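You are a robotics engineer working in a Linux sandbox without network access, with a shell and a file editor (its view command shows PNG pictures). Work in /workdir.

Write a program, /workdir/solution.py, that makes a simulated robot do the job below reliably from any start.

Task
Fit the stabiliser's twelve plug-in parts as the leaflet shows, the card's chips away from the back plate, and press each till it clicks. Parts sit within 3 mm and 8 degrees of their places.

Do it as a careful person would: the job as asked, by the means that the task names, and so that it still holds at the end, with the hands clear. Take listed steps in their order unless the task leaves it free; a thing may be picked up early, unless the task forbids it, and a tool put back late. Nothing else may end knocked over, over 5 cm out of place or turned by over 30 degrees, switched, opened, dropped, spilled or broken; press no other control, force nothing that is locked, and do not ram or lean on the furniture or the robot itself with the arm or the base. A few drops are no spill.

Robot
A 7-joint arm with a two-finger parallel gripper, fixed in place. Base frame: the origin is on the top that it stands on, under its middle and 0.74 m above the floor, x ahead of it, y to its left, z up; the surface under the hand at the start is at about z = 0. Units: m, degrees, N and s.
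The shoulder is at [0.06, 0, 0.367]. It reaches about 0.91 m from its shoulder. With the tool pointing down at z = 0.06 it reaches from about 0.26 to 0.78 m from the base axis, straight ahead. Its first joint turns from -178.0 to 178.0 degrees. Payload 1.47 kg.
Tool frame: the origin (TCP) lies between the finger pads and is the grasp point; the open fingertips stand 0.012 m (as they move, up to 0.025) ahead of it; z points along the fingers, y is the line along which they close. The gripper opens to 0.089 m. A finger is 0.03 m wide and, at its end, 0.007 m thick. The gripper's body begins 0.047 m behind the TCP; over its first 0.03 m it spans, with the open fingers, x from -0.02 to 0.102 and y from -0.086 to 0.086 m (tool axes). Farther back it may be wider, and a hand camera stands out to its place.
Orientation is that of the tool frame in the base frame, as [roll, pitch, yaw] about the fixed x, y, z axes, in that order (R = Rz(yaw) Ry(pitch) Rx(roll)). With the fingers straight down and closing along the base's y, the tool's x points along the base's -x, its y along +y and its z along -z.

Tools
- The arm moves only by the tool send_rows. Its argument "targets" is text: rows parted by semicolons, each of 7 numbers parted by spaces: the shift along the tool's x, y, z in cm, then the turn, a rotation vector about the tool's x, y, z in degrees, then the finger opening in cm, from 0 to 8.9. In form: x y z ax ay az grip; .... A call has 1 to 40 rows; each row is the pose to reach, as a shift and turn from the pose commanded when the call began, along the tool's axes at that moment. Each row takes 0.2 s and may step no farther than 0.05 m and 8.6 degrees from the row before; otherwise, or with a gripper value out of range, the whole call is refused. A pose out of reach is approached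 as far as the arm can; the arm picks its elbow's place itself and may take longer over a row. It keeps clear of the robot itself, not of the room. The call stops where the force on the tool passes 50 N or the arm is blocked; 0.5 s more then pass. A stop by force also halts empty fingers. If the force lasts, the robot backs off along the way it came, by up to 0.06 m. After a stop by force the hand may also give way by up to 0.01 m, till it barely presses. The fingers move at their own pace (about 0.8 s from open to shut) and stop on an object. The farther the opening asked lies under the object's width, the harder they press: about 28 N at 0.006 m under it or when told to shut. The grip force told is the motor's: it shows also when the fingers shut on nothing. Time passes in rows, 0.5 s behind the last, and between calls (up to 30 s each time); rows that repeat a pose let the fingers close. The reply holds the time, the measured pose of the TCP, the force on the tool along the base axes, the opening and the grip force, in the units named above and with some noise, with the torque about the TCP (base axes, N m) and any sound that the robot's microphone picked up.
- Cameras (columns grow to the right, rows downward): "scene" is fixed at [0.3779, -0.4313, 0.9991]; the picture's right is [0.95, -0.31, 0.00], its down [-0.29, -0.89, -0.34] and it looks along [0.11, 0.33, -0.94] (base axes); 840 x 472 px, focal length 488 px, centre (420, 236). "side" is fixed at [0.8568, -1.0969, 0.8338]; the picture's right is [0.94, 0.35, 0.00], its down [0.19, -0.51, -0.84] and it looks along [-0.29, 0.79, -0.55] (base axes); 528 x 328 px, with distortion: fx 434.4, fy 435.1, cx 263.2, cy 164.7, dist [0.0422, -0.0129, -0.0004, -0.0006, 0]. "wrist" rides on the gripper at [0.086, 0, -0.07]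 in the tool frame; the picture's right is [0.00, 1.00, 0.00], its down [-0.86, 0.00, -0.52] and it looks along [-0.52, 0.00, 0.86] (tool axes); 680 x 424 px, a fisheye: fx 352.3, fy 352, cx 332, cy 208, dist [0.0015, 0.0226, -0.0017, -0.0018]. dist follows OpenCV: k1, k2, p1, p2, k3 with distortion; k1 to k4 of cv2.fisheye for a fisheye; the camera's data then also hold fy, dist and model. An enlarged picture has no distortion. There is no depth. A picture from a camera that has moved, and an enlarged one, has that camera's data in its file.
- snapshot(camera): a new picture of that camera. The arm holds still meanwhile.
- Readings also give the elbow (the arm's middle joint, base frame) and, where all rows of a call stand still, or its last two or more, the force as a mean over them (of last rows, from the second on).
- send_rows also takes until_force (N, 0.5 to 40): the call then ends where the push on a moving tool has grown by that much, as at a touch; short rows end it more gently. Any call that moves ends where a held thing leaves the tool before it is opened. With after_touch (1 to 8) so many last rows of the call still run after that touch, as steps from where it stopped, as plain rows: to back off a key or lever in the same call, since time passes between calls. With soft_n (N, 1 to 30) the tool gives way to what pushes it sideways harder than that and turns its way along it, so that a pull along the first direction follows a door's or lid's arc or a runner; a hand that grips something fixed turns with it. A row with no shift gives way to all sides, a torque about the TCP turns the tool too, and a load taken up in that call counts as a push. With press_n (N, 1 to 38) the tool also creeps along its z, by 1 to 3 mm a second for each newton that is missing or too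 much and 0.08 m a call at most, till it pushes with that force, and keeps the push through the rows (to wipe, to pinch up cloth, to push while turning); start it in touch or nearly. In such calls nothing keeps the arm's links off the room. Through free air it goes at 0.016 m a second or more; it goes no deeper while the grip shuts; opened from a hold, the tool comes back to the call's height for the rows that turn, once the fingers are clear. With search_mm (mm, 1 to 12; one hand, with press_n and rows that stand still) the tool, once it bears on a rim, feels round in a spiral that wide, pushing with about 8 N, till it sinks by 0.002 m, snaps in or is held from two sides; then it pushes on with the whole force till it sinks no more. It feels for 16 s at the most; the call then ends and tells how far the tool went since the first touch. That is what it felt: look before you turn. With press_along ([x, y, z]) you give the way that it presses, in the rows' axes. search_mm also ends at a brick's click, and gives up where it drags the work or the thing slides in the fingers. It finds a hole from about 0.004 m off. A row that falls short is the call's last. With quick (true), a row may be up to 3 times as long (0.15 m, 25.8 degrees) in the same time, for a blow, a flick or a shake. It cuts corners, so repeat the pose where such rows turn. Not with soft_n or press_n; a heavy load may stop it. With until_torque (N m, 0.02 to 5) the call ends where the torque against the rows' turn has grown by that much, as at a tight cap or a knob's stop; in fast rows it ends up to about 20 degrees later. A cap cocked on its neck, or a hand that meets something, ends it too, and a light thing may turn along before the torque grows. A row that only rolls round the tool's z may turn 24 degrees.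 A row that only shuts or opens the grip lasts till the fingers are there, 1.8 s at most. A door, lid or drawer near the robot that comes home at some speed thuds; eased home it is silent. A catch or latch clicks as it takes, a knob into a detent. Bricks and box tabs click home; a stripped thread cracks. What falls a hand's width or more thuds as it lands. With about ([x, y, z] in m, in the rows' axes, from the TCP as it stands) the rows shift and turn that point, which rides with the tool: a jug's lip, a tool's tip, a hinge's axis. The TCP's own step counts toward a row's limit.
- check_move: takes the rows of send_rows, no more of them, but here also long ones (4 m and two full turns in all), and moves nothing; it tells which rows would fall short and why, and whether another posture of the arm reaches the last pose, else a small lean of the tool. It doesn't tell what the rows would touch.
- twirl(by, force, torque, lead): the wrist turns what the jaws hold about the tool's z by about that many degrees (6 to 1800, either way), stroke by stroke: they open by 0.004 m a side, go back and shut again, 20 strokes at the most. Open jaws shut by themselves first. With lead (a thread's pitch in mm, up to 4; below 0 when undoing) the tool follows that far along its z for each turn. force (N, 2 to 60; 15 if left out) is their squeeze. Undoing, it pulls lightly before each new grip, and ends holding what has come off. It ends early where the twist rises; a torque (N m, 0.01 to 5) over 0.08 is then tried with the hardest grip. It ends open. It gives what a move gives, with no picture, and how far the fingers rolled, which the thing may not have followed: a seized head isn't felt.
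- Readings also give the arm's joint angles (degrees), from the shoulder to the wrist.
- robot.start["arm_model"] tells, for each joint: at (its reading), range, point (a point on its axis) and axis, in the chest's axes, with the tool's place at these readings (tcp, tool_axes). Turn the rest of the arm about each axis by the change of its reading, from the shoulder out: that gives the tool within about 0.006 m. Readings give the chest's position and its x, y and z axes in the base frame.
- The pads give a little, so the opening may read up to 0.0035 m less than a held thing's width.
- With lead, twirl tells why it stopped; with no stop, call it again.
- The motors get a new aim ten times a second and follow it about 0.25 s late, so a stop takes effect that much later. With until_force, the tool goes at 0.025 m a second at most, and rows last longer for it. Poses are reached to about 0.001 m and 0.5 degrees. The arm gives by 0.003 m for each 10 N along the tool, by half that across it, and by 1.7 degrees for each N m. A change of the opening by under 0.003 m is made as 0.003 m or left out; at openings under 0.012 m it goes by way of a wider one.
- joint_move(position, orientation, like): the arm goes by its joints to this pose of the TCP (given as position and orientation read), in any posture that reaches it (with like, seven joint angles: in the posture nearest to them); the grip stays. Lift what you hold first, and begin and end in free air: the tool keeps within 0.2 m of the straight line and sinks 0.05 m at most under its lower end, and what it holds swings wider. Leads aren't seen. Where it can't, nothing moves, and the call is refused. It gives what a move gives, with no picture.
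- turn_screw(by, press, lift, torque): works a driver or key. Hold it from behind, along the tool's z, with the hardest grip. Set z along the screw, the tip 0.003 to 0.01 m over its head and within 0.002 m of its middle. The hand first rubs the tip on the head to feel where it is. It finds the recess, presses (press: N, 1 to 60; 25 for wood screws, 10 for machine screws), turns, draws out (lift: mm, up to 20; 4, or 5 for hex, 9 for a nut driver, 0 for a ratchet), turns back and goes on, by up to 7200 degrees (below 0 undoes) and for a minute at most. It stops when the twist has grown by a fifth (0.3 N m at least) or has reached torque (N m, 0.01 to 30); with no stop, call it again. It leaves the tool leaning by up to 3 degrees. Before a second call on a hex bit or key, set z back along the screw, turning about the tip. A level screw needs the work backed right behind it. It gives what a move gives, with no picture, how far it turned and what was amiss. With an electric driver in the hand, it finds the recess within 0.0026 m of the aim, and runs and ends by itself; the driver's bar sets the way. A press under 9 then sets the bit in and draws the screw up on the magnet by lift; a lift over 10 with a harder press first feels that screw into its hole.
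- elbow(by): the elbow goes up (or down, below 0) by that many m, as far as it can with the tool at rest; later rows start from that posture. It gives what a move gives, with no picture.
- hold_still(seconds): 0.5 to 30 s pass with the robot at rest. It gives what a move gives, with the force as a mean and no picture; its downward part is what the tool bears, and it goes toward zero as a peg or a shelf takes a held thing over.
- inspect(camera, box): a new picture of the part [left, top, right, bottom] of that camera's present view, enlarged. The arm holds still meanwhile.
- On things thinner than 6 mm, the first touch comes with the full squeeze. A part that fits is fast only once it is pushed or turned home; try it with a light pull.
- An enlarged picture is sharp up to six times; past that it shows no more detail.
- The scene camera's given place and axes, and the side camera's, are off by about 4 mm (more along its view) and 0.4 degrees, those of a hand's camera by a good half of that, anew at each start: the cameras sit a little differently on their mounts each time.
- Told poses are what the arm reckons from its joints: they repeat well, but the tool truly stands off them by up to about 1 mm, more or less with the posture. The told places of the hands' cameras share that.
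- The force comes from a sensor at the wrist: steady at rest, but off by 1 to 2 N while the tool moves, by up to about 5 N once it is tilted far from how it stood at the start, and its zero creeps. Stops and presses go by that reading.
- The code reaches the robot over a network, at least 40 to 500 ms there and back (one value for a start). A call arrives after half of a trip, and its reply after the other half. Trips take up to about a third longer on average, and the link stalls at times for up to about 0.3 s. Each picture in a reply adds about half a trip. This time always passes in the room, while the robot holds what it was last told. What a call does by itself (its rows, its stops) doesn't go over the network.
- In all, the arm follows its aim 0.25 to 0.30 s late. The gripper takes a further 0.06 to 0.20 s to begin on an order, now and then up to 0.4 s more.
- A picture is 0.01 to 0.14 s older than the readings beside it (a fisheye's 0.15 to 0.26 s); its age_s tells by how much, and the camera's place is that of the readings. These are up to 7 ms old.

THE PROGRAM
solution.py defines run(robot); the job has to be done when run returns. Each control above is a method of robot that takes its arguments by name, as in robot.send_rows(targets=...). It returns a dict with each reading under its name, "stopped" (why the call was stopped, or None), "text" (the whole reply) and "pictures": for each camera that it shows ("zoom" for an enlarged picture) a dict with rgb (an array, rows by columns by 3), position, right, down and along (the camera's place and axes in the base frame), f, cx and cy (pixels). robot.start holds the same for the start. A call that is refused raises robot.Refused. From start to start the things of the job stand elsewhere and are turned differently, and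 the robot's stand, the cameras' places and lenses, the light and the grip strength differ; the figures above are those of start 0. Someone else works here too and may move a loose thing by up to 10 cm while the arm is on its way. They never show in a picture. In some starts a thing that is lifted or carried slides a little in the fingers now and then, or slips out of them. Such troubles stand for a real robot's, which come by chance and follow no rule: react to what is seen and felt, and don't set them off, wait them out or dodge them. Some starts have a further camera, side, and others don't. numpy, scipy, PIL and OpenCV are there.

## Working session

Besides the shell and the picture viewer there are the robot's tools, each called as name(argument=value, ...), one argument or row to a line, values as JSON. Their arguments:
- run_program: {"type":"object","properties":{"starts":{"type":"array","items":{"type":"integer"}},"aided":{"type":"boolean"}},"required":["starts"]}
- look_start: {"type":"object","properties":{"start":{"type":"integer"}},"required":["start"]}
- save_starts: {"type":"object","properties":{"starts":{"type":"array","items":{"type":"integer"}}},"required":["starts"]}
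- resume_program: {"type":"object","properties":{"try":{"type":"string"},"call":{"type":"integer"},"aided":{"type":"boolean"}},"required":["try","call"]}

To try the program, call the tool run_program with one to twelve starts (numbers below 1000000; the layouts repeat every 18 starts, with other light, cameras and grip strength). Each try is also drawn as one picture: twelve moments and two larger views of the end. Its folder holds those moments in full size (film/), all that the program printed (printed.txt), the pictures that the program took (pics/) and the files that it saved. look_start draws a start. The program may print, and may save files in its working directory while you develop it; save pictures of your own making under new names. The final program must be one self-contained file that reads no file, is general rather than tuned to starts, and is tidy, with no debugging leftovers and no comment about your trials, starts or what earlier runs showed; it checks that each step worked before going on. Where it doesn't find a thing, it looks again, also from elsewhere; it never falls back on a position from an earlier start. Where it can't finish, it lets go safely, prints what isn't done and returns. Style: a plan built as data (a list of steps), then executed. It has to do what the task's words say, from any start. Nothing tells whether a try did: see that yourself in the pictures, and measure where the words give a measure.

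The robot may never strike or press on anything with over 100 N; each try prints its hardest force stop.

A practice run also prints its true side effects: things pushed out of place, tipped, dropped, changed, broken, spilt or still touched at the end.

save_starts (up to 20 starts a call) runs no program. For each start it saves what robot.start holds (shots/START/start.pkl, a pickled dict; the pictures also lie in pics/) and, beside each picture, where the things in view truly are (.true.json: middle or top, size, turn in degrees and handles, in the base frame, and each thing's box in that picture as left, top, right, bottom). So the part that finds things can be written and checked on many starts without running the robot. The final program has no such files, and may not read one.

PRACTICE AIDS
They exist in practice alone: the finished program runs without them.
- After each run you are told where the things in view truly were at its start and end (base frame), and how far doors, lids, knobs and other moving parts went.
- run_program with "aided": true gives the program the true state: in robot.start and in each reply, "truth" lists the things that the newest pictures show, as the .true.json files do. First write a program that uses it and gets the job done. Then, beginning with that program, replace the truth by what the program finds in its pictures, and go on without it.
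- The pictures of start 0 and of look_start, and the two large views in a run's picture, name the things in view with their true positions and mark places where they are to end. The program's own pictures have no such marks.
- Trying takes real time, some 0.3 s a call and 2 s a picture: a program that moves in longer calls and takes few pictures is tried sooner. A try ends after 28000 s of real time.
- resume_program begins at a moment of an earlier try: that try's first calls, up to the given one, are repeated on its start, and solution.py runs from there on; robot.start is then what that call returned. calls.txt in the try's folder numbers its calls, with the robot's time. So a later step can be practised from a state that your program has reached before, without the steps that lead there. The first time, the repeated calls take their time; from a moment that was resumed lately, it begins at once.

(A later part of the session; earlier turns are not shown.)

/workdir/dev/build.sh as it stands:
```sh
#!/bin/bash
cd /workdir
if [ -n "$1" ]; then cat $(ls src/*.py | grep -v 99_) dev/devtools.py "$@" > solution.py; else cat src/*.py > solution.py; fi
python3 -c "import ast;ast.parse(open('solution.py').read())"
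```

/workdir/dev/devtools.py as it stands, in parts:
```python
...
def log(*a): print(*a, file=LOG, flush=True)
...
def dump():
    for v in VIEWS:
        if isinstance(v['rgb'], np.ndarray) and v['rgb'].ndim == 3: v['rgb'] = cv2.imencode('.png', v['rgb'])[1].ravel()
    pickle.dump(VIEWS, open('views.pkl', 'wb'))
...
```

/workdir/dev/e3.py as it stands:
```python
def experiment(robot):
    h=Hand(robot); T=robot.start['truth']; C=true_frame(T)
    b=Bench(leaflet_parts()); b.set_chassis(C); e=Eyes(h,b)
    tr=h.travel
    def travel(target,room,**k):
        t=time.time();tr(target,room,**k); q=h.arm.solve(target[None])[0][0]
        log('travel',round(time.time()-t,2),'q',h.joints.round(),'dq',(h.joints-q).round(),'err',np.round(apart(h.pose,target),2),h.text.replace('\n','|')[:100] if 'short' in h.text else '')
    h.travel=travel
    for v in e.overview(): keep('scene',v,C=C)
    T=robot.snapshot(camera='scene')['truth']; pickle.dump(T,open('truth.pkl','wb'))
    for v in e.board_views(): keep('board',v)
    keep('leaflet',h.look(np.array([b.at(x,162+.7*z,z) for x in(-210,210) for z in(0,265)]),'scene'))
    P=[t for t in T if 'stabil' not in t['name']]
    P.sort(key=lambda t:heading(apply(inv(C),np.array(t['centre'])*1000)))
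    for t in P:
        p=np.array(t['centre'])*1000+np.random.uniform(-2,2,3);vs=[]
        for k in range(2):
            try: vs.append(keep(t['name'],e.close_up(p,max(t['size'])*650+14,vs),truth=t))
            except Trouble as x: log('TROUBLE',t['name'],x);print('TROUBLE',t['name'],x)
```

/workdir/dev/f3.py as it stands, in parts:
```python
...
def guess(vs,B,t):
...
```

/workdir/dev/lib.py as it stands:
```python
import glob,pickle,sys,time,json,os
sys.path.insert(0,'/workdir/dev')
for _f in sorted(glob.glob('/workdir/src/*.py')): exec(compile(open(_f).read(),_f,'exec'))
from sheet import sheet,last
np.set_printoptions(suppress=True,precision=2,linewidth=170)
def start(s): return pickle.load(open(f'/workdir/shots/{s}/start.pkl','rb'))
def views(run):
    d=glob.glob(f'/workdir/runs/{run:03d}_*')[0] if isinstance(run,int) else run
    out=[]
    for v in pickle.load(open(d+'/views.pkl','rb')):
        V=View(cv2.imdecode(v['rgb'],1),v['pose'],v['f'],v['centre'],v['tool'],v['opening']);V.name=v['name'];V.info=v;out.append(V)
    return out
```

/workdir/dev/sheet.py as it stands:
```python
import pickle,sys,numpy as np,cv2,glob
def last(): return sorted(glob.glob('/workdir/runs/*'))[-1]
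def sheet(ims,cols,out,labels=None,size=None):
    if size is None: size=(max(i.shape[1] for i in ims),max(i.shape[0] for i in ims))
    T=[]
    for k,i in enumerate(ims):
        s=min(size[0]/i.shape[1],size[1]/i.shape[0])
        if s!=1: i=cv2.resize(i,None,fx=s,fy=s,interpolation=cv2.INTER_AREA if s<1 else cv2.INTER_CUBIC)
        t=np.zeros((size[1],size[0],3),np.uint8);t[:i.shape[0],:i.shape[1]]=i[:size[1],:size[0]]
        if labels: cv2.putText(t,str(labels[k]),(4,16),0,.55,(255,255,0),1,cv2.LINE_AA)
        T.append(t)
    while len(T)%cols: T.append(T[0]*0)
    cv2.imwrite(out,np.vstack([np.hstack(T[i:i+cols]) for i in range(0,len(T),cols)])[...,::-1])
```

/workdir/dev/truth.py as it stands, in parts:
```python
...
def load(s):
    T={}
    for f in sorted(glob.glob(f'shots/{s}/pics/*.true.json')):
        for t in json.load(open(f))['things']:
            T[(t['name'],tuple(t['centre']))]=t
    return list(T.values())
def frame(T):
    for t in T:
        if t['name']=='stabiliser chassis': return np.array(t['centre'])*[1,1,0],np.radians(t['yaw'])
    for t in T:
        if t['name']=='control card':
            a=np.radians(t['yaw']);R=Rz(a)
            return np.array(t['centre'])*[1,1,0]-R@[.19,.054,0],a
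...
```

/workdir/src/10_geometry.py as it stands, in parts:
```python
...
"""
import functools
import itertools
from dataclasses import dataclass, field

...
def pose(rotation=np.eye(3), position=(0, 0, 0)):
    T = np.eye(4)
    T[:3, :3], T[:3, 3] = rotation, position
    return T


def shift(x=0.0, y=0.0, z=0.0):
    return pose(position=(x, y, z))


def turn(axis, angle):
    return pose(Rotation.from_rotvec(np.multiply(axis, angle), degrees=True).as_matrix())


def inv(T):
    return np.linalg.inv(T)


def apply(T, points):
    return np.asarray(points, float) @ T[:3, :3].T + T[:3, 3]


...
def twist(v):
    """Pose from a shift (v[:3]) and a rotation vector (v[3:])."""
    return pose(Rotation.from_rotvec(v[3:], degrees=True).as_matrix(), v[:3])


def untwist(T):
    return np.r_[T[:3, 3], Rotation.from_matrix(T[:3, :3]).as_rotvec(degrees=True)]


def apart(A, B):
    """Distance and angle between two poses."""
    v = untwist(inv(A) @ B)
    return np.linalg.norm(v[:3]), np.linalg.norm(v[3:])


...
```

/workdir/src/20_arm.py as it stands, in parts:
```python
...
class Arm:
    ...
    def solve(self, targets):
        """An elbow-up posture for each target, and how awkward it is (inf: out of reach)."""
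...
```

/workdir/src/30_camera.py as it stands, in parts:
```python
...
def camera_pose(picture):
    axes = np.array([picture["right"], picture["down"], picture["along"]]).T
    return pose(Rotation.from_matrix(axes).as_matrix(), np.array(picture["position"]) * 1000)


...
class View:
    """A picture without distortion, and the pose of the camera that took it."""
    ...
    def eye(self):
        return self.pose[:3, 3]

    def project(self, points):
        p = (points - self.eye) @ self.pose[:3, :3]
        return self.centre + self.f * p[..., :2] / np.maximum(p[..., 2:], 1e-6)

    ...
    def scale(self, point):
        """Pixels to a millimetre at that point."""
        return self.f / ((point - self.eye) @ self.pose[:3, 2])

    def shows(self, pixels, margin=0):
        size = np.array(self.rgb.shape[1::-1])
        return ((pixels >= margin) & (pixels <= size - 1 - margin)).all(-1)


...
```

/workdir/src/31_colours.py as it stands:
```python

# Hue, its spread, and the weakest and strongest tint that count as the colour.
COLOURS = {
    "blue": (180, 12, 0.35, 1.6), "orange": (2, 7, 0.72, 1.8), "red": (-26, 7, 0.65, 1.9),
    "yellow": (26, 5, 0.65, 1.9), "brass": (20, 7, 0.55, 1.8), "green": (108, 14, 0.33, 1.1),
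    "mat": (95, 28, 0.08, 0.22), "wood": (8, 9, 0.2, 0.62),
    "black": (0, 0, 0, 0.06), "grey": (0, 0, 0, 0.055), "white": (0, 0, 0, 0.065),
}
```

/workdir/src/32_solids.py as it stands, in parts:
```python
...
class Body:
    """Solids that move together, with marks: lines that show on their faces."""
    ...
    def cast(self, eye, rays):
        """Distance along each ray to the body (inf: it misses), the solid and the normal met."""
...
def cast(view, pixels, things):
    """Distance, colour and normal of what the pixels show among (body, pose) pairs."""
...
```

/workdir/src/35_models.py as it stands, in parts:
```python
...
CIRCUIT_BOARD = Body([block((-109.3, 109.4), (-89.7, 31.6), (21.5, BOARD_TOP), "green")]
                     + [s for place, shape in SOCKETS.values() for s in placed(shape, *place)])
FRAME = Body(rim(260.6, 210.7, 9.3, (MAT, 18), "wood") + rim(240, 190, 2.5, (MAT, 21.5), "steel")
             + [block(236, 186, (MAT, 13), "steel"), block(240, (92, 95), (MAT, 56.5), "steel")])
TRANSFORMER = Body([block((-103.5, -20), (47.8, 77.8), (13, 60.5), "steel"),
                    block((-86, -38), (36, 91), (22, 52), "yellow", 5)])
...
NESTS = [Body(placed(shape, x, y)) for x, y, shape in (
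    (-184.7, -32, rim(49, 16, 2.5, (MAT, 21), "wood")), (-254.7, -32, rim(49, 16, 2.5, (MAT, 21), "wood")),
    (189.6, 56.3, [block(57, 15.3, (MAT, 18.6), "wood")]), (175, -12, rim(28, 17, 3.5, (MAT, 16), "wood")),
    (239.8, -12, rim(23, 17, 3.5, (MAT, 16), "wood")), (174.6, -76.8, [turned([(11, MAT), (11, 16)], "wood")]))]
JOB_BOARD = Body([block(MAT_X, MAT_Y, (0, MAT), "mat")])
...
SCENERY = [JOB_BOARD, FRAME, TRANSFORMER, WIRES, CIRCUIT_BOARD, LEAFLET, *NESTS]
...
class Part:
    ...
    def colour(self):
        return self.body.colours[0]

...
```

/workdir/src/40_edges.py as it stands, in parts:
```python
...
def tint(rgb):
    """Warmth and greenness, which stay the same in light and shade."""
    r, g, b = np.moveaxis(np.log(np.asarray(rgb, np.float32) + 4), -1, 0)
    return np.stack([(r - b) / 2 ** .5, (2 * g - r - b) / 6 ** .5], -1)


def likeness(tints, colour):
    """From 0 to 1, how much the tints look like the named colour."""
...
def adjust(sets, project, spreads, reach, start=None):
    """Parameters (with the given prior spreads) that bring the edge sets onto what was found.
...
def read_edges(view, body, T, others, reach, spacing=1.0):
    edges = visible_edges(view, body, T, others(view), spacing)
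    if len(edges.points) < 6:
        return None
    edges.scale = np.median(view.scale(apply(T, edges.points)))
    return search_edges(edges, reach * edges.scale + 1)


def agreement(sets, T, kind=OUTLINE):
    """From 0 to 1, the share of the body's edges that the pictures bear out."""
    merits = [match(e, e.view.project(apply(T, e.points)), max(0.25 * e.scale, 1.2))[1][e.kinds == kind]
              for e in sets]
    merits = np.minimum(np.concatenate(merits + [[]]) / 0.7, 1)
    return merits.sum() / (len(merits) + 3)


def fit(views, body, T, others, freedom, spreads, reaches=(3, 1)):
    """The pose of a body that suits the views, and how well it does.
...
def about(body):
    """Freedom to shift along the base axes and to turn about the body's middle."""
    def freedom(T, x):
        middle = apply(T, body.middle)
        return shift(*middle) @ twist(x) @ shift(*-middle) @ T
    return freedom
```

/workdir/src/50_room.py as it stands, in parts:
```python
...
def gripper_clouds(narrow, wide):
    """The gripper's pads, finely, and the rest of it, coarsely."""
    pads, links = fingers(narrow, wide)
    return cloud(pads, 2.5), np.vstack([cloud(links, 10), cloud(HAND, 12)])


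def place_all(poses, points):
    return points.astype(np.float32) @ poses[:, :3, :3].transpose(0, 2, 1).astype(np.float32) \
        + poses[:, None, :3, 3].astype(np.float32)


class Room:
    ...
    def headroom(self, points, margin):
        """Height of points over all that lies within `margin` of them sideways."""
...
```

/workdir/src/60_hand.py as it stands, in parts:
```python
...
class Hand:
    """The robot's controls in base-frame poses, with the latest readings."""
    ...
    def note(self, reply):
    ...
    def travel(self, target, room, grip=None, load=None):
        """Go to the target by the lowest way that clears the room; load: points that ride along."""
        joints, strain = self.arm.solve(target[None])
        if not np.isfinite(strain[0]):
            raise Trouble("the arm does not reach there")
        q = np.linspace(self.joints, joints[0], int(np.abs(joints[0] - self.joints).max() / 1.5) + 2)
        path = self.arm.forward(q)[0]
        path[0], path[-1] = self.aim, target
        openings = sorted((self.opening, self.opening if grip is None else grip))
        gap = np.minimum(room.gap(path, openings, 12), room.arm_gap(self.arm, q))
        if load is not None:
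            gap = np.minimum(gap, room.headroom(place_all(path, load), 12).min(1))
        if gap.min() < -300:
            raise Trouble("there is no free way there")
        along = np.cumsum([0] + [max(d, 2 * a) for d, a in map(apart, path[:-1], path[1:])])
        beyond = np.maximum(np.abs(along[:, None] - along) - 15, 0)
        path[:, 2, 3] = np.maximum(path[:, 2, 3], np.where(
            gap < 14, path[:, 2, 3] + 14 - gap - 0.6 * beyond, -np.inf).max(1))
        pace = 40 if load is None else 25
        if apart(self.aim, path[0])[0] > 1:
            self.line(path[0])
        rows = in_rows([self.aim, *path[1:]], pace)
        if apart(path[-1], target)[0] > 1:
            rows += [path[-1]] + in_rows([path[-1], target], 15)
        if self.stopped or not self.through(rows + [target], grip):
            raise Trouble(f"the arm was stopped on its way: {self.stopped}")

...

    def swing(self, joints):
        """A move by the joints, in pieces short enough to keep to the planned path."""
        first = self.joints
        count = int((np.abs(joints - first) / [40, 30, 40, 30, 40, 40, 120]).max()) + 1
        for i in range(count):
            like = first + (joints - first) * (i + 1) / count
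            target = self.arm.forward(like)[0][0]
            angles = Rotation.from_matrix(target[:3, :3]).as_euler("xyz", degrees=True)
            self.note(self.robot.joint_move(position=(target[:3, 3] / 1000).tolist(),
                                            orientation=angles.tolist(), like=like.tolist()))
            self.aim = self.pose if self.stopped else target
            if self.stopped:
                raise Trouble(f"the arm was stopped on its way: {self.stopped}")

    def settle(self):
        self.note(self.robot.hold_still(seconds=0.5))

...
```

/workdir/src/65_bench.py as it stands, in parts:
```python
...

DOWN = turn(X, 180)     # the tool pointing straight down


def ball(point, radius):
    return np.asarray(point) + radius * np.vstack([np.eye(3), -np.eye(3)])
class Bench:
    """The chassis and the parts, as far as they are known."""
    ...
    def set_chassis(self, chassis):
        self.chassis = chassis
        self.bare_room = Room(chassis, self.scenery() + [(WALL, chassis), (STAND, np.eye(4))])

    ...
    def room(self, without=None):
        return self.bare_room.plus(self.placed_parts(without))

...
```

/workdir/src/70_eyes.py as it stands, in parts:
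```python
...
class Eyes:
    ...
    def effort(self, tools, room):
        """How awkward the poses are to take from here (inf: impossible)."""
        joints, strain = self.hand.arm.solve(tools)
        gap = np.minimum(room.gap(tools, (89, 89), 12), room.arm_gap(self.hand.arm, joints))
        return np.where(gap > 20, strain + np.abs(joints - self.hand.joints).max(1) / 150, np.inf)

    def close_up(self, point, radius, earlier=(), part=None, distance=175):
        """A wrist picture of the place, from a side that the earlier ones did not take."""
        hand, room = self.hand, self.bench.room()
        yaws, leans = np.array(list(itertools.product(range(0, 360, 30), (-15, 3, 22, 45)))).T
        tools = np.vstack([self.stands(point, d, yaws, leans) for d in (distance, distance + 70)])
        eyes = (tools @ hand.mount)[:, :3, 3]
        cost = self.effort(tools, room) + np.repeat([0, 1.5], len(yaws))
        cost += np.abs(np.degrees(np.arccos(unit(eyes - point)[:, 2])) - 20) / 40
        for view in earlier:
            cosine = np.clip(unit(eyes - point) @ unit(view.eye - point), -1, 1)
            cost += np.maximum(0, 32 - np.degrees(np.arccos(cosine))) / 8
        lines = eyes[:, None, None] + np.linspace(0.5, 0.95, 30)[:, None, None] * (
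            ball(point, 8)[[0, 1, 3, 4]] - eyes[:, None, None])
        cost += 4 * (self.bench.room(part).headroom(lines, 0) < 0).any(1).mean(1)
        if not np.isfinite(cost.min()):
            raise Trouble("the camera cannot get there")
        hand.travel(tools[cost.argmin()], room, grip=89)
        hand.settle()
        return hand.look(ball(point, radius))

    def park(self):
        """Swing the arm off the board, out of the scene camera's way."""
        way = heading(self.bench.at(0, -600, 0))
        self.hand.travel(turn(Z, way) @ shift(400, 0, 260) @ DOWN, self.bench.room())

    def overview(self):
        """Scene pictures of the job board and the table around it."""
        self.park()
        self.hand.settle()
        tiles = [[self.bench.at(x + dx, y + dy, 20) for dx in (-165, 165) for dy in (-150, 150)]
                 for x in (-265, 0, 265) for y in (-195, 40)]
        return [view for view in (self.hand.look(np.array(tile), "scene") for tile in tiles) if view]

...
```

View /workdir/view/a.png

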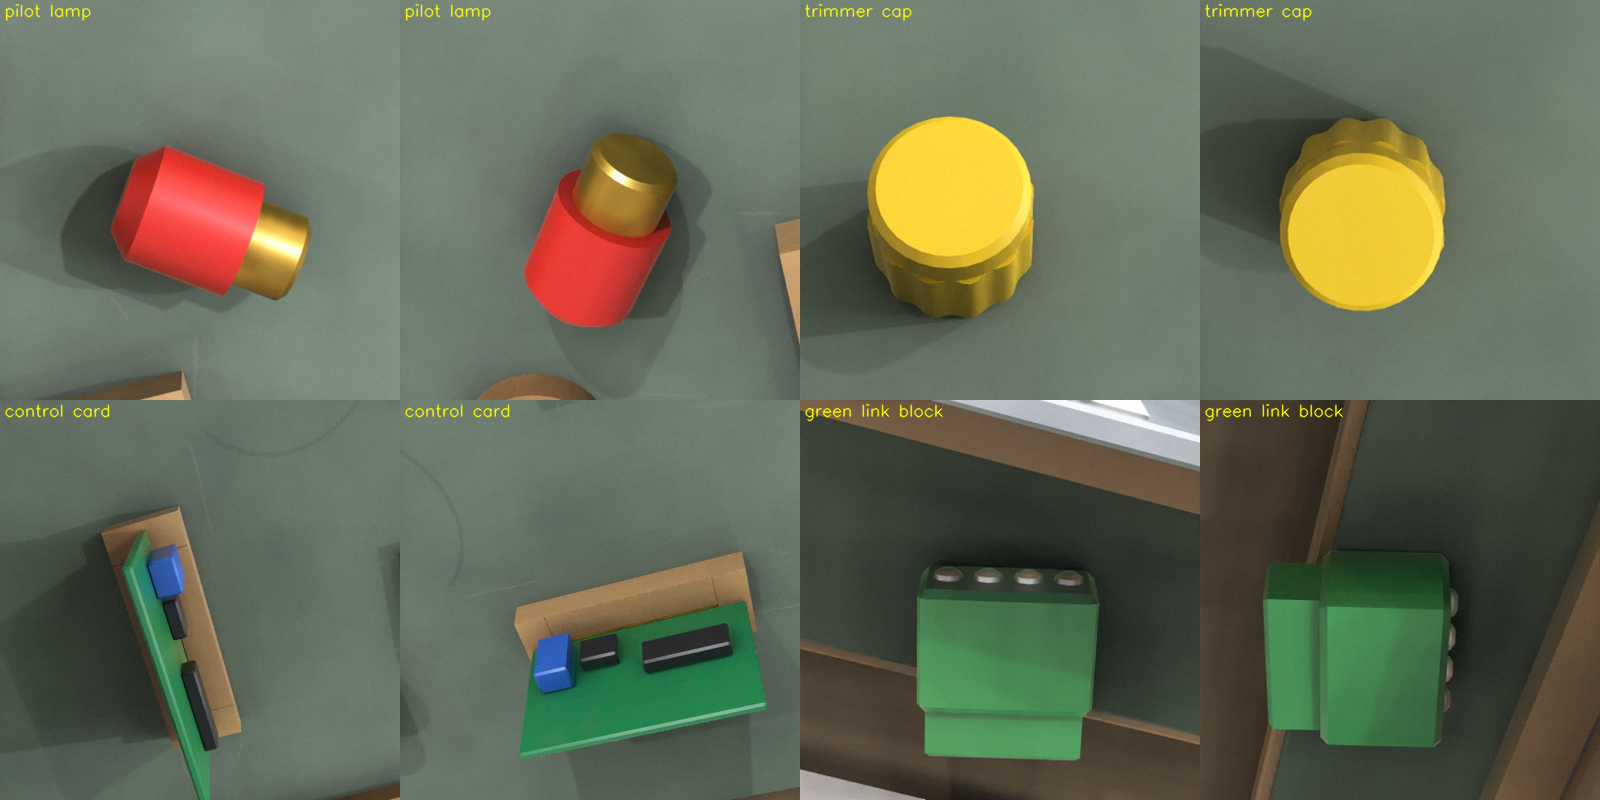

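```bash
cd /workdir
python3 - <<'EOF'
s=open('src/60_hand.py').read()
s=s.replace('''        if load is not None:
            gap = np.minimum(gap, room.headroom(place_all(path, load), 12).min(1))
''','''        if load is not None:
            gap = np.minimum(gap, room.headroom(place_all(path, load), 12).min(1))
        if apart(self.aim, target)[0] > 120:    # something may have been put down unseen
            lowest = place_all(path, gripper_clouds(*map(round, openings))[0] if load is None else load)
            gap = np.minimum(gap, lowest[..., 2].min(1) - (55 if load is None else 28))
''')
a=s.index("    def swing(self"); b=s.index("    def settle(self")
s=s[:a]+'''    def straighten(self):
        """Bring the elbow back up, where the rows have let it stray. The hand must be in free air."""
        joints, strain = self.arm.solve(self.aim[None])
        if np.isfinite(strain[0]) and np.abs(joints[0] - self.joints).max() > 20:
            angles = Rotation.from_matrix(self.aim[:3, :3]).as_euler("xyz", degrees=True)
            with contextlib.suppress(self.robot.Refused):
                self.note(self.robot.joint_move(position=(self.aim[:3, 3] / 1000).tolist(),
                                                orientation=angles.tolist(), like=joints[0].tolist()))

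'''+s[b:]
open('src/60_hand.py','w').write(s)
s=open('src/70_eyes.py').read()
s=s.replace('''        return np.where(gap > 20, strain''','''        gap = np.minimum(gap, place_all(tools, gripper_clouds(89, 89)[0])[..., 2].min(1) - 50)
        return np.where(gap > 20, strain''')
s=s.replace("for d in (distance, distance + 70)","for d in (distance, distance + 60)").replace("np.repeat([0, 1.5], len(yaws))","np.repeat([0, 0.8], len(yaws))")
s=s.replace('''        hand.travel(tools[cost.argmin()], room, grip=89)
        hand.settle()
        return''','''        self.stand(tools[cost.argmin()], room)
        return''').replace('''                hand.travel(tools[cost.argmin()], room, grip=89)
                hand.settle()
''','''                self.stand(tools[cost.argmin()], room)
''').replace('''        self.hand.travel(turn(Z, way) @ shift(400, 0, 260) @ DOWN, self.bench.room())
''','''        self.stand(turn(Z, way) @ shift(400, 0, 260) @ DOWN, self.bench.room())
''').replace('''        self.park()
        self.hand.settle()
''','''        self.park()
''').replace('''    def close_up(self''','''    def stand(self, tool, room):
        self.hand.travel(tool, room, grip=89)
        self.hand.straighten()
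        self.hand.settle()

    def close_up(self''')
open('src/70_eyes.py','w').write(s)
s=open('dev/e3.py').read()
s=s.replace("        p=np.array(t['centre'])*1000+np.random.uniform(-2,2,3);vs=[]","        p=np.array(t['centre'])*1000+np.random.uniform(-2,2,3);vs=[]")
open('dev/e3.py','w').write(s)
EOF
sed -i 's/^import functools/import contextlib\nimport functools/' src/10_geometry.py; dev/build.sh dev/e3.py
```

```text
(no output)
```

run_program(
  starts=[1,3,4,7,8,9],
  aided=true,
)

```text
start 1: the program ran to its end; ended at 176 s after 105 calls; force stops 0; side effects: none; picture: runs/009_start1/film.png
truly, at the start (base frame, m): blue relay middle [0.424, 0.12, 0.022], turned 22.0 degrees; orange relay middle [0.425, 0.046, 0.022], turned 20.0 degrees; black relay middle [0.65, -0.081, 0.022], turned 21.0 degrees; cartridge fuse middle [0.385, -0.046, 0.023], turned -45.0 degrees; cartridge fuse middle [0.336, 0.004, 0.023], turned -45.0 degrees; fuse cover middle [0.32, -0.066, 0.023], turned 33.0 degrees; control card middle [0.712, -0.25, 0.034], turned -45.0 degrees; green link block middle [0.75, -0.237, 0.018], turned -166.0 degrees; grey link block middle [0.488, -0.316, 0.018], turned -64.0 degrees; pilot lamp middle [0.675, -0.371, 0.019], turned -144.0 degrees; heat sink middle [0.778, -0.302, 0.016], turned -173.0 degrees; trimmer cap middle [0.725, -0.31, 0.019], turned 69.0 degrees; stabiliser chassis middle [0.539, -0.154, 0.036], turned -45.0 degrees; stabiliser job board middle [0.53, -0.163, 0.011], turned -45.0 degrees; stabiliser leaflet middle [0.721, 0.028, 0.133], turned -45.0 degrees
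truly, at the end (base frame, m): blue relay middle [0.424, 0.12, 0.022], turned 22.0 degrees; orange relay middle [0.425, 0.046, 0.022], turned 20.0 degrees; black relay middle [0.65, -0.081, 0.022], turned 21.0 degrees; cartridge fuse middle [0.385, -0.046, 0.023], turned -45.0 degrees; cartridge fuse middle [0.336, 0.004, 0.023], turned -45.0 degrees; fuse cover middle [0.32, -0.066, 0.023], turned 33.0 degrees; control card middle [0.712, -0.25, 0.034], turned -45.0 degrees; green link block middle [0.75, -0.237, 0.018], turned -166.0 degrees; grey link block middle [0.488, -0.316, 0.018], turned -64.0 degrees; pilot lamp middle [0.675, -0.371, 0.019], turned -144.0 degrees; heat sink middle [0.778, -0.302, 0.016], turned -173.0 degrees; trimmer cap middle [0.725, -0.31, 0.019], turned 69.0 degrees; stabiliser chassis middle [0.539, -0.154, 0.036], turned -45.0 degrees; stabiliser job board middle [0.53, -0.163, 0.011], turned -45.0 degrees; stabiliser leaflet middle [0.721, 0.028, 0.133], turned -45.0 degrees

start 3: the program ran to its end; ended at 161 s after 102 calls; force stops 0; side effects: none; picture: runs/009_start3/film.png
truly, at the start (base frame, m): blue relay middle [0.272, 0.199, 0.022], turned 9.0 degrees; orange relay middle [0.215, 0.301, 0.022], turned 78.0 degrees; black relay middle [0.46, 0.408, 0.022], turned 86.0 degrees; cartridge fuse middle [0.255, 0.24, 0.023], turned 0.0 degrees; cartridge fuse middle [0.185, 0.24, 0.023], turned 0.0 degrees; fuse cover middle [0.231, 0.135, 0.023], turned -64.0 degrees; control card middle [0.63, 0.326, 0.034], turned 0.0 degrees; green link block middle [0.592, 0.378, 0.018], turned 58.0 degrees; grey link block middle [0.695, 0.327, 0.018], turned -47.0 degrees; pilot lamp middle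 [0.64, 0.174, 0.019], turned -126.0 degrees; heat sink middle [0.632, 0.115, 0.016], turned 152.0 degrees; trimmer cap middle [0.665, 0.375, 0.019], turned 114.0 degrees; stabiliser leaflet middle [0.443, 0.531, 0.133], turned 0.0 degrees; stabiliser chassis middle [0.44, 0.272, 0.036], turned 0.0 degrees; stabiliser job board middle [0.44, 0.26, 0.011], turned 0.0 degrees
truly, at the end (base frame, m): blue relay middle [0.272, 0.199, 0.022], turned 9.0 degrees; orange relay middle [0.215, 0.301, 0.022], turned 78.0 degrees; black relay middle [0.46, 0.408, 0.022], turned 86.0 degrees; cartridge fuse middle [0.255, 0.24, 0.023], turned 0.0 degrees; cartridge fuse middle [0.185, 0.24, 0.023], turned 0.0 degrees; fuse cover middle [0.231, 0.135, 0.023], turned -64.0 degrees; control card middle [0.63, 0.326, 0.034], turned 0.0 degrees; green link block middle [0.592, 0.378, 0.018], turned 58.0 degrees; grey link block middle [0.695, 0.327, 0.018], turned -47.0 degrees; pilot lamp middle [0.64, 0.174, 0.019], turned -126.0 degrees; heat sink middle [0.632, 0.115, 0.016], turned 152.0 degrees; trimmer cap middle [0.665, 0.375, 0.019], turned 114.0 degrees; stabiliser chassis middle [0.44, 0.272, 0.036], turned 0.0 degrees; stabiliser job board middle [0.44, 0.26, 0.011], turned 0.0 degrees; stabiliser leaflet middle [0.443, 0.531, 0.133], turned 0.0 degrees

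start 4: the program ran to its end; ended at 165 s after 106 calls; force stops 0; side effects: none; picture: runs/009_start4/film.png
truly, at the start (base frame, m): blue relay middle [0.408, 0.151, 0.022], turned 51.0 degrees; orange relay middle [0.25, 0.27, 0.022], turned 102.0 degrees; black relay middle [0.339, 0.343, 0.022], turned 76.0 degrees; cartridge fuse middle [0.305, 0.24, 0.023], turned 0.0 degrees; cartridge fuse middle [0.235, 0.24, 0.023], turned 0.0 degrees; fuse cover middle [0.3, 0.168, 0.023], turned 0.0 degrees; control card middle [0.68, 0.326, 0.034], turned 0.0 degrees; green link block middle [0.571, 0.395, 0.018], turned -20.0 degrees; grey link block middle [0.769, 0.367, 0.018], turned 91.0 degrees; pilot lamp middle [0.638, 0.082, 0.008], turned -124.0 degrees; heat sink middle [0.585, 0.145, 0.016], turned 11.0 degrees; trimmer cap middle [0.721, 0.288, 0.019], turned 140.0 degrees
truly, at the end (base frame, m): blue relay middle [0.408, 0.151, 0.022], turned 51.0 degrees; orange relay middle [0.25, 0.27, 0.022], turned 102.0 degrees; black relay middle [0.339, 0.343, 0.022], turned 76.0 degrees; cartridge fuse middle [0.305, 0.24, 0.023], turned 0.0 degrees; cartridge fuse middle [0.235, 0.24, 0.023], turned 0.0 degrees; fuse cover middle [0.3, 0.168, 0.023], turned 0.0 degrees; control card middle [0.68, 0.326, 0.034], turned 0.0 degrees; green link block middle [0.571, 0.395, 0.018], turned -20.0 degrees; grey link block middle [0.769, 0.367, 0.018], turned 91.0 degrees; pilot lamp middle [0.638, 0.082, 0.008], turned -124.0 degrees; heat sink middle [0.585, 0.145, 0.016], turned 11.0 degrees; trimmer cap middle [0.721, 0.288, 0.019], turned 140.0 degrees; stabiliser chassis middle [0.49, 0.272, 0.036], turned 0.0 degrees;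 stabiliser job board middle [0.49, 0.26, 0.011], turned 0.0 degrees; stabiliser leaflet middle [0.476, 0.53, 0.133], turned -1.0 degrees

start 7: the program ran to its end; ended at 165 s after 110 calls; force stops 0; side effects: none; picture: runs/009_start7/film.png
truly, at the start (base frame, m): blue relay middle [0.53, 0.408, 0.022], turned -63.0 degrees; orange relay middle [0.725, 0.338, 0.022], turned -164.0 degrees; black relay middle [0.625, 0.309, 0.022], turned -56.0 degrees; cartridge fuse middle [0.59, 0.392, 0.023], turned -135.0 degrees; cartridge fuse middle [0.64, 0.442, 0.023], turned -135.0 degrees; fuse cover middle [0.437, 0.42, 0.023], turned 146.0 degrees; control card middle [0.386, 0.066, 0.034], turned -135.0 degrees; green link block middle [0.385, 0.131, 0.018], turned -60.0 degrees; grey link block middle [0.248, 0.168, 0.018], turned 175.0 degrees; pilot lamp middle [0.295, 0.263, 0.019], turned -56.0 degrees; heat sink middle [0.334, -0.015, 0.016], turned -163.0 degrees; trimmer cap middle [0.233, 0.217, 0.019], turned -119.0 degrees; stabiliser leaflet middle [0.664, 0.057, 0.133], turned -135.0 degrees; stabiliser chassis middle [0.482, 0.239, 0.036], turned -135.0 degrees; stabiliser job board middle [0.474, 0.247, 0.011], turned -135.0 degrees
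truly, at the end (base frame, m): blue relay middle [0.53, 0.408, 0.022], turned -63.0 degrees; orange relay middle [0.725, 0.338, 0.022], turned -164.0 degrees; black relay middle [0.625, 0.309, 0.022], turned -56.0 degrees; cartridge fuse middle [0.59, 0.392, 0.023], turned -135.0 degrees; cartridge fuse middle [0.64, 0.442, 0.023], turned -135.0 degrees; fuse cover middle [0.437, 0.42, 0.023], turned 146.0 degrees; control card middle [0.386, 0.066, 0.034], turned -135.0 degrees; green link block middle [0.385, 0.131, 0.018], turned -60.0 degrees; grey link block middle [0.248, 0.168, 0.018], turned 175.0 degrees; pilot lamp middle [0.295, 0.263, 0.019], turned -56.0 degrees; heat sink middle [0.334, -0.015, 0.016], turned -163.0 degrees; trimmer cap middle [0.233, 0.217, 0.019], turned -119.0 degrees; stabiliser chassis middle [0.482, 0.239, 0.036], turned -135.0 degrees; stabiliser job board middle [0.474, 0.247, 0.011], turned -135.0 degrees; stabiliser leaflet middle [0.664, 0.057, 0.133], turned -135.0 degrees

start 8: the program ran to its end; ended at 173 s after 106 calls; force stops 0; side effects: none; picture: runs/009_start8/film.png
truly, at the start (base frame, m): blue relay middle [0.342, 0.13, 0.022], turned 142.0 degrees; orange relay middle [0.211, 0.315, 0.03], turned 0.0 degrees; black relay middle [0.339, 0.292, 0.022], turned 145.0 degrees; cartridge fuse middle [0.305, 0.24, 0.023], turned 0.0 degrees; cartridge fuse middle [0.235, 0.24, 0.023], turned 0.0 degrees; fuse cover middle [0.274, 0.16, 0.023], turned -46.0 degrees; control card middle [0.68, 0.326, 0.034], turned 0.0 degrees; green link block middle [0.703, 0.4, 0.018], turned -12.0 degrees; grey link block middle [0.592, 0.135, 0.018], turned 123.0 degrees; pilot lamp middle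 [0.658, 0.091, 0.013], turned -96.0 degrees; heat sink middle [0.484, 0.143, 0.016], turned 118.0 degrees; trimmer cap middle [0.74, 0.334, 0.019], turned 68.0 degrees; stabiliser chassis middle [0.49, 0.272, 0.036], turned 0.0 degrees; stabiliser job board middle [0.49, 0.26, 0.011], turned 0.0 degrees
truly, at the end (base frame, m): blue relay middle [0.342, 0.13, 0.022], turned 142.0 degrees; orange relay middle [0.211, 0.315, 0.03], turned 0.0 degrees; black relay middle [0.339, 0.292, 0.022], turned 145.0 degrees; cartridge fuse middle [0.305, 0.24, 0.023], turned 0.0 degrees; cartridge fuse middle [0.235, 0.24, 0.023], turned 0.0 degrees; fuse cover middle [0.274, 0.16, 0.023], turned -46.0 degrees; control card middle [0.68, 0.326, 0.034], turned 0.0 degrees; green link block middle [0.703, 0.4, 0.018], turned -12.0 degrees; grey link block middle [0.592, 0.135, 0.018], turned 123.0 degrees; pilot lamp middle [0.658, 0.091, 0.013], turned -96.0 degrees; heat sink middle [0.484, 0.143, 0.016], turned 118.0 degrees; trimmer cap middle [0.74, 0.334, 0.019], turned 68.0 degrees; stabiliser chassis middle [0.49, 0.272, 0.036], turned 0.0 degrees; stabiliser job board middle [0.49, 0.26, 0.011], turned 0.0 degrees; stabiliser leaflet middle [0.487, 0.527, 0.133], turned 0.0 degrees

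start 9: the program ran to its end; ended at 173 s after 114 calls; force stops 0; side effects: none; picture: runs/009_start9/film.png
truly, at the start (base frame, m): blue relay middle [0.272, 0.144, 0.022], turned 166.0 degrees; orange relay middle [0.25, 0.329, 0.022], turned -175.0 degrees; black relay middle [0.311, 0.369, 0.018], turned 90.0 degrees; cartridge fuse middle [0.305, 0.19, 0.023], turned 0.0 degrees; cartridge fuse middle [0.235, 0.19, 0.023], turned 0.0 degrees; fuse cover middle [0.384, 0.08, 0.023], turned 172.0 degrees; control card middle [0.68, 0.276, 0.034], turned 0.0 degrees; green link block middle [0.67, 0.31, 0.018], turned -43.0 degrees; grey link block middle [0.734, 0.339, 0.018], turned -118.0 degrees; pilot lamp middle [0.626, 0.074, 0.019], turned -140.0 degrees; heat sink middle [0.769, 0.285, 0.016], turned -59.0 degrees; trimmer cap middle [0.757, 0.197, 0.019], turned 141.0 degrees
truly, at the end (base frame, m): blue relay middle [0.272, 0.144, 0.022], turned 166.0 degrees; orange relay middle [0.25, 0.329, 0.022], turned -175.0 degrees; black relay middle [0.311, 0.369, 0.018], turned 90.0 degrees; cartridge fuse middle [0.305, 0.19, 0.023], turned 0.0 degrees; cartridge fuse middle [0.235, 0.19, 0.023], turned 0.0 degrees; fuse cover middle [0.384, 0.08, 0.023], turned 172.0 degrees; control card middle [0.68, 0.276, 0.034], turned 0.0 degrees; green link block middle [0.67, 0.31, 0.018], turned -43.0 degrees; grey link block middle [0.734, 0.339, 0.018], turned -118.0 degrees; pilot lamp middle [0.626, 0.074, 0.019], turned -140.0 degrees; heat sink middle [0.769, 0.285, 0.016], turned -59.0 degrees; trimmer cap middle [0.757, 0.197, 0.019], turned 141.0 degrees; stabiliser chassis middle [0.49, 0.222, 0.036], turned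 0.0 degrees; stabiliser leaflet middle [0.49, 0.48, 0.133], turned 0.0 degrees; stabiliser job board middle [0.49, 0.21, 0.011], turned 0.0 degrees
```

```bash
cd /workdir && cat > src/45_search.py <<'EOF'

# --------------------------------------------------------------------------- finding the chassis

PLAN_TINTS = {"green": (-0.15, 0.5), "mat": (0, 0.14), "wood": (0.4, 0.05), "": (0.4, 0.05),
              "yellow": (0.7, 0.4), "brass": (0.5, 0.2)}


def sample(image, pixels):
    pixels = np.asarray(pixels, np.float32)
    return cv2.remap(image, pixels[..., 0], pixels[..., 1], cv2.INTER_LINEAR, borderMode=cv2.BORDER_REPLICATE)


def level_grid(x, y, z, cell):
    x, y = np.meshgrid(np.arange(*x, cell), np.arange(*y, cell))
    return np.stack([x, y, np.full(x.shape, z)], -1)


def smoothed(view, point, size):
    """The picture, blurred by `size` mm at the point's distance."""
    return cv2.GaussianBlur(view.rgb, (0, 0), max(size * view.scale(point), 0.3))


def match_chassis(view, guess, extent, yaws, cell):
    """The chassis pose within `extent` of a guess whose plan best matches the picture's colours."""
    x, y = (-370, 370), (-200, 200)
    if view.tool is not None:
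        x, y = (-140, 140), (-115, 40)
    grid = level_grid(x, y, 20, cell)
    above = View(None, shift(z=5000) @ DOWN, 1000, np.zeros(2))
    colours = cast(above, above.project(grid).reshape(-1, 2), [(body, np.eye(4)) for body in SCENERY])[1]
    plan = np.array([PLAN_TINTS.get(c, (0, 0)) for c in colours], np.float32).reshape(*grid.shape[:2], 2)
    tints = tint(smoothed(view, guess[:3, 3], cell / 2))
    grid = level_grid(np.add(x, (-extent, extent)), np.add(y, (-extent, extent)), 20, cell)
    found = []
    for yaw in yaws:
        pixels = view.project(apply(guess @ turn(Z, yaw), grid))
        seen = np.where(view.shows(pixels)[..., None], sample(tints, pixels), tints.mean((0, 1)))
        scores = cv2.matchTemplate(seen + np.float32(1e-2) * np.sin(grid[..., :2], dtype=np.float32),
                                   plan, cv2.TM_CCOEFF_NORMED)
        _, best, _, place = cv2.minMaxLoc(scores)
        found.append((best, guess @ turn(Z, yaw) @ shift(*(np.multiply(place, cell) - extent))))
    return max(found, key=lambda pair: pair[0])


def colour_gains(views, things):
    """Gains for red, green and blue that give the mat its proper colour."""
    found = []
    for view in views:
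        height, width = view.rgb.shape[:2]
        pixels = level_grid((4, width - 4), (4, height - 4), 0, 9)[..., :2].reshape(-1, 2)
        on_mat = pixels[cast(view, pixels, things(view))[1] == "mat"].astype(int)
        found.append(cv2.blur(view.rgb, (5, 5))[on_mat[:, 1], on_mat[:, 0]])
    logs = np.log(np.vstack(found) + 4.0)
    gains = np.exp(MAT_COLOUR - np.median(logs - logs[:, 1:2], axis=0))
    return gains / gains.min()


def fit_mount(views, chassis, told_mount):
    """The chassis pose and the wrist camera's error that together suit views of the circuit board."""
    spreads = np.r_[5, 5, 0.3, 0.05, 0.05, 1, [2.5] * 3, [0.35] * 3, [0.3] * 3 * len(views)]
    x = np.zeros(len(spreads))

    def board(x, i):
        return shift(*x[12 + 3 * i:15 + 3 * i]) @ chassis @ twist(x[:6])

    def seen(x, i):
        return replace(views[i], pose=views[i].tool @ told_mount @ twist(x[6:12]))

    for reach in (6, 3.5, 2, 1):
        sets = [read_edges(seen(x, i), CIRCUIT_BOARD, board(x, i), lambda view: [(FRAME, chassis)], reach, 1.5)
                for i in range(len(views))]
        x = adjust(sets, lambda x, i: seen(x, i).project(apply(board(x, i), sets[i].points)), spreads, reach, x)
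    fits = [agreement([replace(e, view=seen(x, i))], board(x, i)) for i, e in enumerate(sets)]
    return chassis @ twist(x[:6]), twist(x[6:12]), np.mean(fits)
EOF
python3 - <<'EOF'
s=open('src/10_geometry.py').read()
s=s.replace("from dataclasses import dataclass, field","from dataclasses import dataclass, replace")
s+='''

DOWN = turn(X, 180)     # the tool pointing straight down
'''
open('src/10_geometry.py','w').write(s)
s=open('src/65_bench.py').read()
s=s.replace("DOWN = turn(X, 180)     # the tool pointing straight down\n\n\n","\n")
open('src/65_bench.py','w').write(s)
s=open('src/31_colours.py').read()
s+='''MAT_COLOUR = np.array([-0.14, 0, -0.125])   # logarithms of red, green and blue over green
'''
open('src/31_colours.py','w').write(s)
EOF
cat > dev/t5.py <<'EOF'
from lib import *
import truth
for s in list(range(37))+[54]:
    S=start(s);c,a=truth.frame(truth.load(s));C=shift(*c*1000)@turn(Z,np.degrees(a))
    p=S['pictures']['scene'];v=View(p['rgb'],camera_pose(p),p['f'],np.array([p['cx'],p['cy']]))
    t=time.time();sc,T=match_chassis(v,shift(450,0,0),560,range(0,360,5),8)
    sc2,T2=match_chassis(v,T,24,np.arange(-4,4.1,1),3)
    print(s,round(sc,2),untwist(inv(C)@T)[[0,1,5]].round(),round(sc2,2),untwist(inv(C)@T2)[[0,1,5]].round(),round(time.time()-t,1),end=' | ' if s%2==0 else '\n')
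EOF
python3 dev/t5.py
```

```text
0 0.7 [-2.  4. -0.] 0.71 [-2.  1. -0.] 1.2 | 1 0.68 [-4.  6. -0.] 0.68 [-1.  3. -0.] 1.2
2 0.66 [-12.  -2.   0.] 0.67 [-9. -2.  0.] 1.2 | 3 0.65 [-6.  0.  0.] 0.67 [-6.  3. -1.] 1.2
4 0.72 [-8.  0.  0.] 0.71 [-8.  0.  0.] 1.2 | 5 0.7 [8. 0. 0.] 0.69 [ 8.  0. -1.] 1.2
6 0.73 [-4.  0.  0.] 0.73 [-4. -3.  0.] 1.1 | 7 0.68 [ 8.  2. -0.] 0.7 [ 8.  5. -0.] 1.2
8 0.64 [ 0. -8.  0.] 0.64 [ 3. -5.  0.] 1.1 | 9 0.63 [-8. 10.  0.] 0.64 [-5.  7. -1.] 1.1
10 0.67 [-6. -2.  0.] 0.67 [-6. -2.  0.] 1.1 | 11 0.71 [-2.  4. -0.] 0.7 [-2.  7. -0.] 1.1
12 0.66 [-6. -8.  0.] 0.67 [-3. -5. -1.] 1.2 | 13 0.63 [-6. -2.  0.] 0.63 [-9. -2.  0.] 1.2
14 0.65 [2. 0. 0.] 0.66 [-1.  0. -1.] 1.2 | 15 0.69 [-8. -2.  0.] 0.69 [-5. -2.  0.] 1.2
16 0.73 [0. 0. 0.] 0.72 [3. 0. 0.] 1.2 | 17 0.69 [ 4. -2.  0.] 0.68 [ 1. -5.  0.] 1.2
18 0.75 [ 6.  4. -0.] 0.76 [ 6.  7. -0.] 1.2 | 19 0.72 [ 4.  6. -0.] 0.72 [ 7.  3. -0.] 1.1
20 0.61 [ 4. -2.  0.] 0.63 [ 1.  1. -1.] 1.1 | 21 0.66 [2. 0. 0.] 0.68 [2. 3. 0.] 1.1
22 0.65 [0. 8. 0.] 0.67 [3. 5. 0.] 1.1 | 23 0.5 [0. 8. 0.] 0.53 [ 3. 11.  0.] 1.2
24 0.7 [-4.  8. -0.] 0.71 [-1. 11. -0.] 1.1 | 25 0.68 [-0.  2. -0.] 0.68 [-3.  2. -0.] 1.1
26 0.68 [0. 0. 0.] 0.68 [0. 3. 0.] 1.0 | 27 0.7 [0. 2. 0.] 0.71 [3. 2. 0.] 1.0
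28 0.64 [ 2. -2.  0.] 0.65 [-1. -2. -1.] 1.0 | 29 0.71 [-2.  4. -0.] 0.71 [-2.  1. -0.] 1.0
30 0.37 [10. -8.  0.] 0.38 [ 7. -5.  0.] 1.0 | 31 0.65 [-6. -2.  0.] 0.64 [-6. -2.  0.] 1.0
32 0.47 [ 2. -8.  0.] 0.49 [ 2. -8. -1.] 1.0 | 33 0.7 [0. 6. 0.] 0.68 [3. 6. 0.] 1.0
34 0.72 [-8.  8.  0.] 0.73 [-8.  5.  0.] 1.1 | 35 0.68 [-4. -2.  0.] 0.69 [-1. -2.  0.] 1.1
36 0.69 [ 14. -12.  -0.] 0.7 [ 11. -15.   1.] 1.2 | 54 0.71 [-2. -4. -0.] 0.71 [ 1. -4. -0.] 1.3 | 
```

```bash
cd /workdir && cat >> src/45_search.py <<'EOF'


# --------------------------------------------------------------------------- finding a part

UPS = {"upright": Z, "upside down": -Z, "right": X, "left": -X, "front": -Y, "back": Y}
RESTS = {"upright": np.eye(4), "upside down": turn(X, 180), "right": turn(Y, -90), "left": turn(Y, 90),
         "front": turn(X, -90), "back": turn(X, 90)}


def evidence(view, pixels, colour, things, point):
    """From -1 to 1, how much each pixel speaks for an unknown thing of that colour near the point."""
    flat = pixels.reshape(-1, 2)
    distance, known = (a.reshape(pixels.shape[:2]) for a in cast(view, flat, things)[:2])
    speaks = 2 * likeness(sample(view.rgb, pixels), colour, view.light) - 1
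    speaks = np.where(np.isin(known, LOOK_ALIKES[colour]), np.minimum(speaks, 0), speaks)
    hidden = distance < np.linalg.norm(point - view.eye, axis=-1) - 18
    return np.where(hidden | ~view.shows(pixels), 0, speaks).astype(np.float32)
EOF
cat > dev/t6.py <<'EOF'
from lib import *
import glob
D={}
for d in sorted(glob.glob('runs/00[89]_*')):
    s=int(d.split('start')[1]);V=views(d);S=start(s);Ct=V[0].info['C']
    class R: start=S
    h=Hand(R);t=time.time()
    bv=[v for v in V if v.name=='board'];sv=[v for v in V if v.name=='scene']
    C=Ct@twist(np.array([9,-7,0,0,0,1.5]))
    sc,C=match_chassis(bv[0],C,24,np.arange(-4,4.1,1),2);e0=untwist(inv(Ct)@C)
    b=Bench([]);b.set_chassis(C)
    gw=colour_gains(bv,b.in_sight);gs=colour_gains(sv,b.in_sight)
    for v in V: v.rgb=np.clip(v.rgb*(gs if v.tool is None else gw),0,255).astype('u1')
    C,E,a=fit_mount(bv,C,h.told_mount);b.set_chassis(C)
    for v in V:
        if v.tool is not None: v.pose=v.pose@E
    Cs,a2,_=fit(sv,LANDMARKS,C,lambda v:[(TRANSFORMER,C)],about(LANDMARKS),[10,10,6,.4,.4,.5],(14,8,4,2,1.5)) if 0 else (C,0,0)
    LM=Body(CIRCUIT_BOARD.solids+FRAME.solids+JOB_BOARD.solids+[x for n in NESTS for x in n.solids])
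    Cs,a2,_=fit(sv,LM,C,lambda v:[(TRANSFORMER,C)],about(LM),[10,10,6,.4,.4,.5],(16,10,5,2.5,1.5))
    for v in V:
        if v.tool is None: v.pose=C@inv(Cs)@v.pose
    print(s,len(bv),'ncc',round(sc,2),e0[[0,1,5]],'agree',round(a,2),'C',untwist(inv(Ct)@C),'E',untwist(E),'scene',round(a2,2),untwist(inv(C)@Cs),round(time.time()-t,1))
    D[s]=C,[dict(name=v.name,rgb=cv2.imencode('.png',v.rgb)[1],pose=v.pose,f=v.f,centre=v.centre,tool=v.tool,opening=v.opening,truth=v.info.get('truth')) for v in V]
pickle.dump(D,open('dev/data.pkl','wb'))
EOF
python3 dev/t6.py; rm dev/ba0.pkl.bak 2>/dev/null
```

```text
Traceback (most recent call last):
  File "/workdir/dev/t6.py", line 19, in <module>
    Cs,a2,_=fit(sv,LM,C,lambda v:[(TRANSFORMER,C)],about(LM),[10,10,6,.4,.4,.5],(16,10,5,2.5,1.5))
            ~~~^^^^^^^^^^^^^^^^^^^^^^^^^^^^^^^^^^^^^^^^^^^^^^^^^^^^^^^^^^^^^^^^^^^^^^^^^^^^^^^^^^^
  File "/workdir/src/40_edges.py", line 160, in fit
    sets = [e for e in (read_edges(v, body, T, others, reach, spacing) for v in views) if e]
                       ^^^^^^^^^^^^^^^^^^^^^^^^^^^^^^^^^^^^^^^^^^^^^^^^^^^^^^^^^^^^^^^
  File "/workdir/src/40_edges.py", line 160, in <genexpr>
    sets = [e for e in (read_edges(v, body, T, others, reach, spacing) for v in views) if e]
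                        ~~~~~~~~~~^^^^^^^^^^^^^^^^^^^^^^^^^^^^^^^^^^^^
  File "/workdir/src/40_edges.py", line 141, in read_edges
    return search_edges(edges, reach * edges.scale + 1)
  File "/workdir/src/40_edges.py", line 94, in search_edges
    inside = np.roll(likeness(tints[rows], colour), 3, 1)
                     ~~~~~~~~^^^^^^^^^^^^^^^^^^^^^
  File "/workdir/src/40_edges.py", line 13, in likeness
    hue, spread, weakest, strongest = COLOURS[colour]
                                      ~~~~~~~^^^^^^^^
KeyError: np.str_('steel')
```

```bash
cd /workdir && sed -i 's/"white": (0, 0, 0, 0.065),/"white": (0, 0, 0, 0.065),\n    "steel": (0, 0, 0, 0.065), "clear": (0, 0, 0, 0.08),/' src/31_colours.py && python3 dev/t6.py
```

```text
0 6 ncc 0.72 [-0.91  3.09 -0.5 ] agree 0.69 C [-0.12  0.36  0.39  0.01 -0.04 -0.01] E [ 1.28 -1.85 -0.31 -0.03 -0.26  0.2 ] scene 0.8 [ 1.36 -3.9   6.49 -0.69 -0.07  0.22] 2.1
6 6 ncc 0.68 [-0.91  3.09 -0.5 ] agree 0.87 C [ 0.3   1.28 -0.19 -0.06  0.08 -0.21] E [ 0.35  0.79  1.96 -0.02  0.06 -0.06] scene 0.87 [-4.06 -5.58  0.75 -0.58  0.4   0.41] 2.1
1 6 ncc 0.75 [ 1.07  1.07 -0.5 ] agree 0.89 C [ 0.38 -1.19 -0.02 -0.12 -0.01 -0.07] E [-0.38 -0.76 -3.72 -0.2   0.03  0.1 ] scene 0.88 [ 0.91  3.04  4.73 -0.18  0.22 -0.2 ] 2.0
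3 5 ncc 0.73 [ 1.05 -0.93 -0.5 ] agree 0.89 C [-0.02 -0.84 -0.14 -0.07 -0.04 -0.03] E [ 0.84  1.09  2.01 -0.04  0.07 -0.08] scene 0.78 [-6.4   3.03 -0.13 -0.82  0.17 -0.09] 1.8
4 6 ncc 0.74 [ 3.09  3.05 -0.5 ] agree 0.75 C [ 0.45  0.17  0.01 -0.08 -0.02  0.08] E [ 0.73 -0.48 -2.3   0.25 -0.01 -0.15] scene 0.87 [-8.87 -1.93  5.07 -0.54  0.51 -0.08] 1.9
7 6 ncc 0.71 [ 0.98 -5.07  0.5 ] agree 0.63 C [ 0.11 -4.    0.49 -0.02 -0.01  0.31] E [-2.21  1.19 -1.43  0.13 -0.15 -0.15] scene 0.81 [ 5.24  7.58  2.32 -0.39 -0.65 -0.47] 2.1
8 6 ncc 0.75 [ 3.05 -0.95 -0.5 ] agree 0.9 C [ 0.68 -1.15 -0.16 -0.06 -0.02 -0.1 ] E [ 2.46  1.24 -1.51 -0.14 -0.08  0.07] scene 0.87 [ 1.71 -3.19 -7.02 -0.83 -0.22  0.07] 2.1
9 6 ncc 0.72 [ 1.07  1.07 -0.5 ] agree 0.9 C [ 0.7  -0.82 -0.18 -0.08  0.07 -0.06] E [ 0.35 -1.05  1.64 -0.06  0.18  0.08] scene 0.8 [-5.23  5.14  6.57  0.46  0.4  -0.08] 2.0
```

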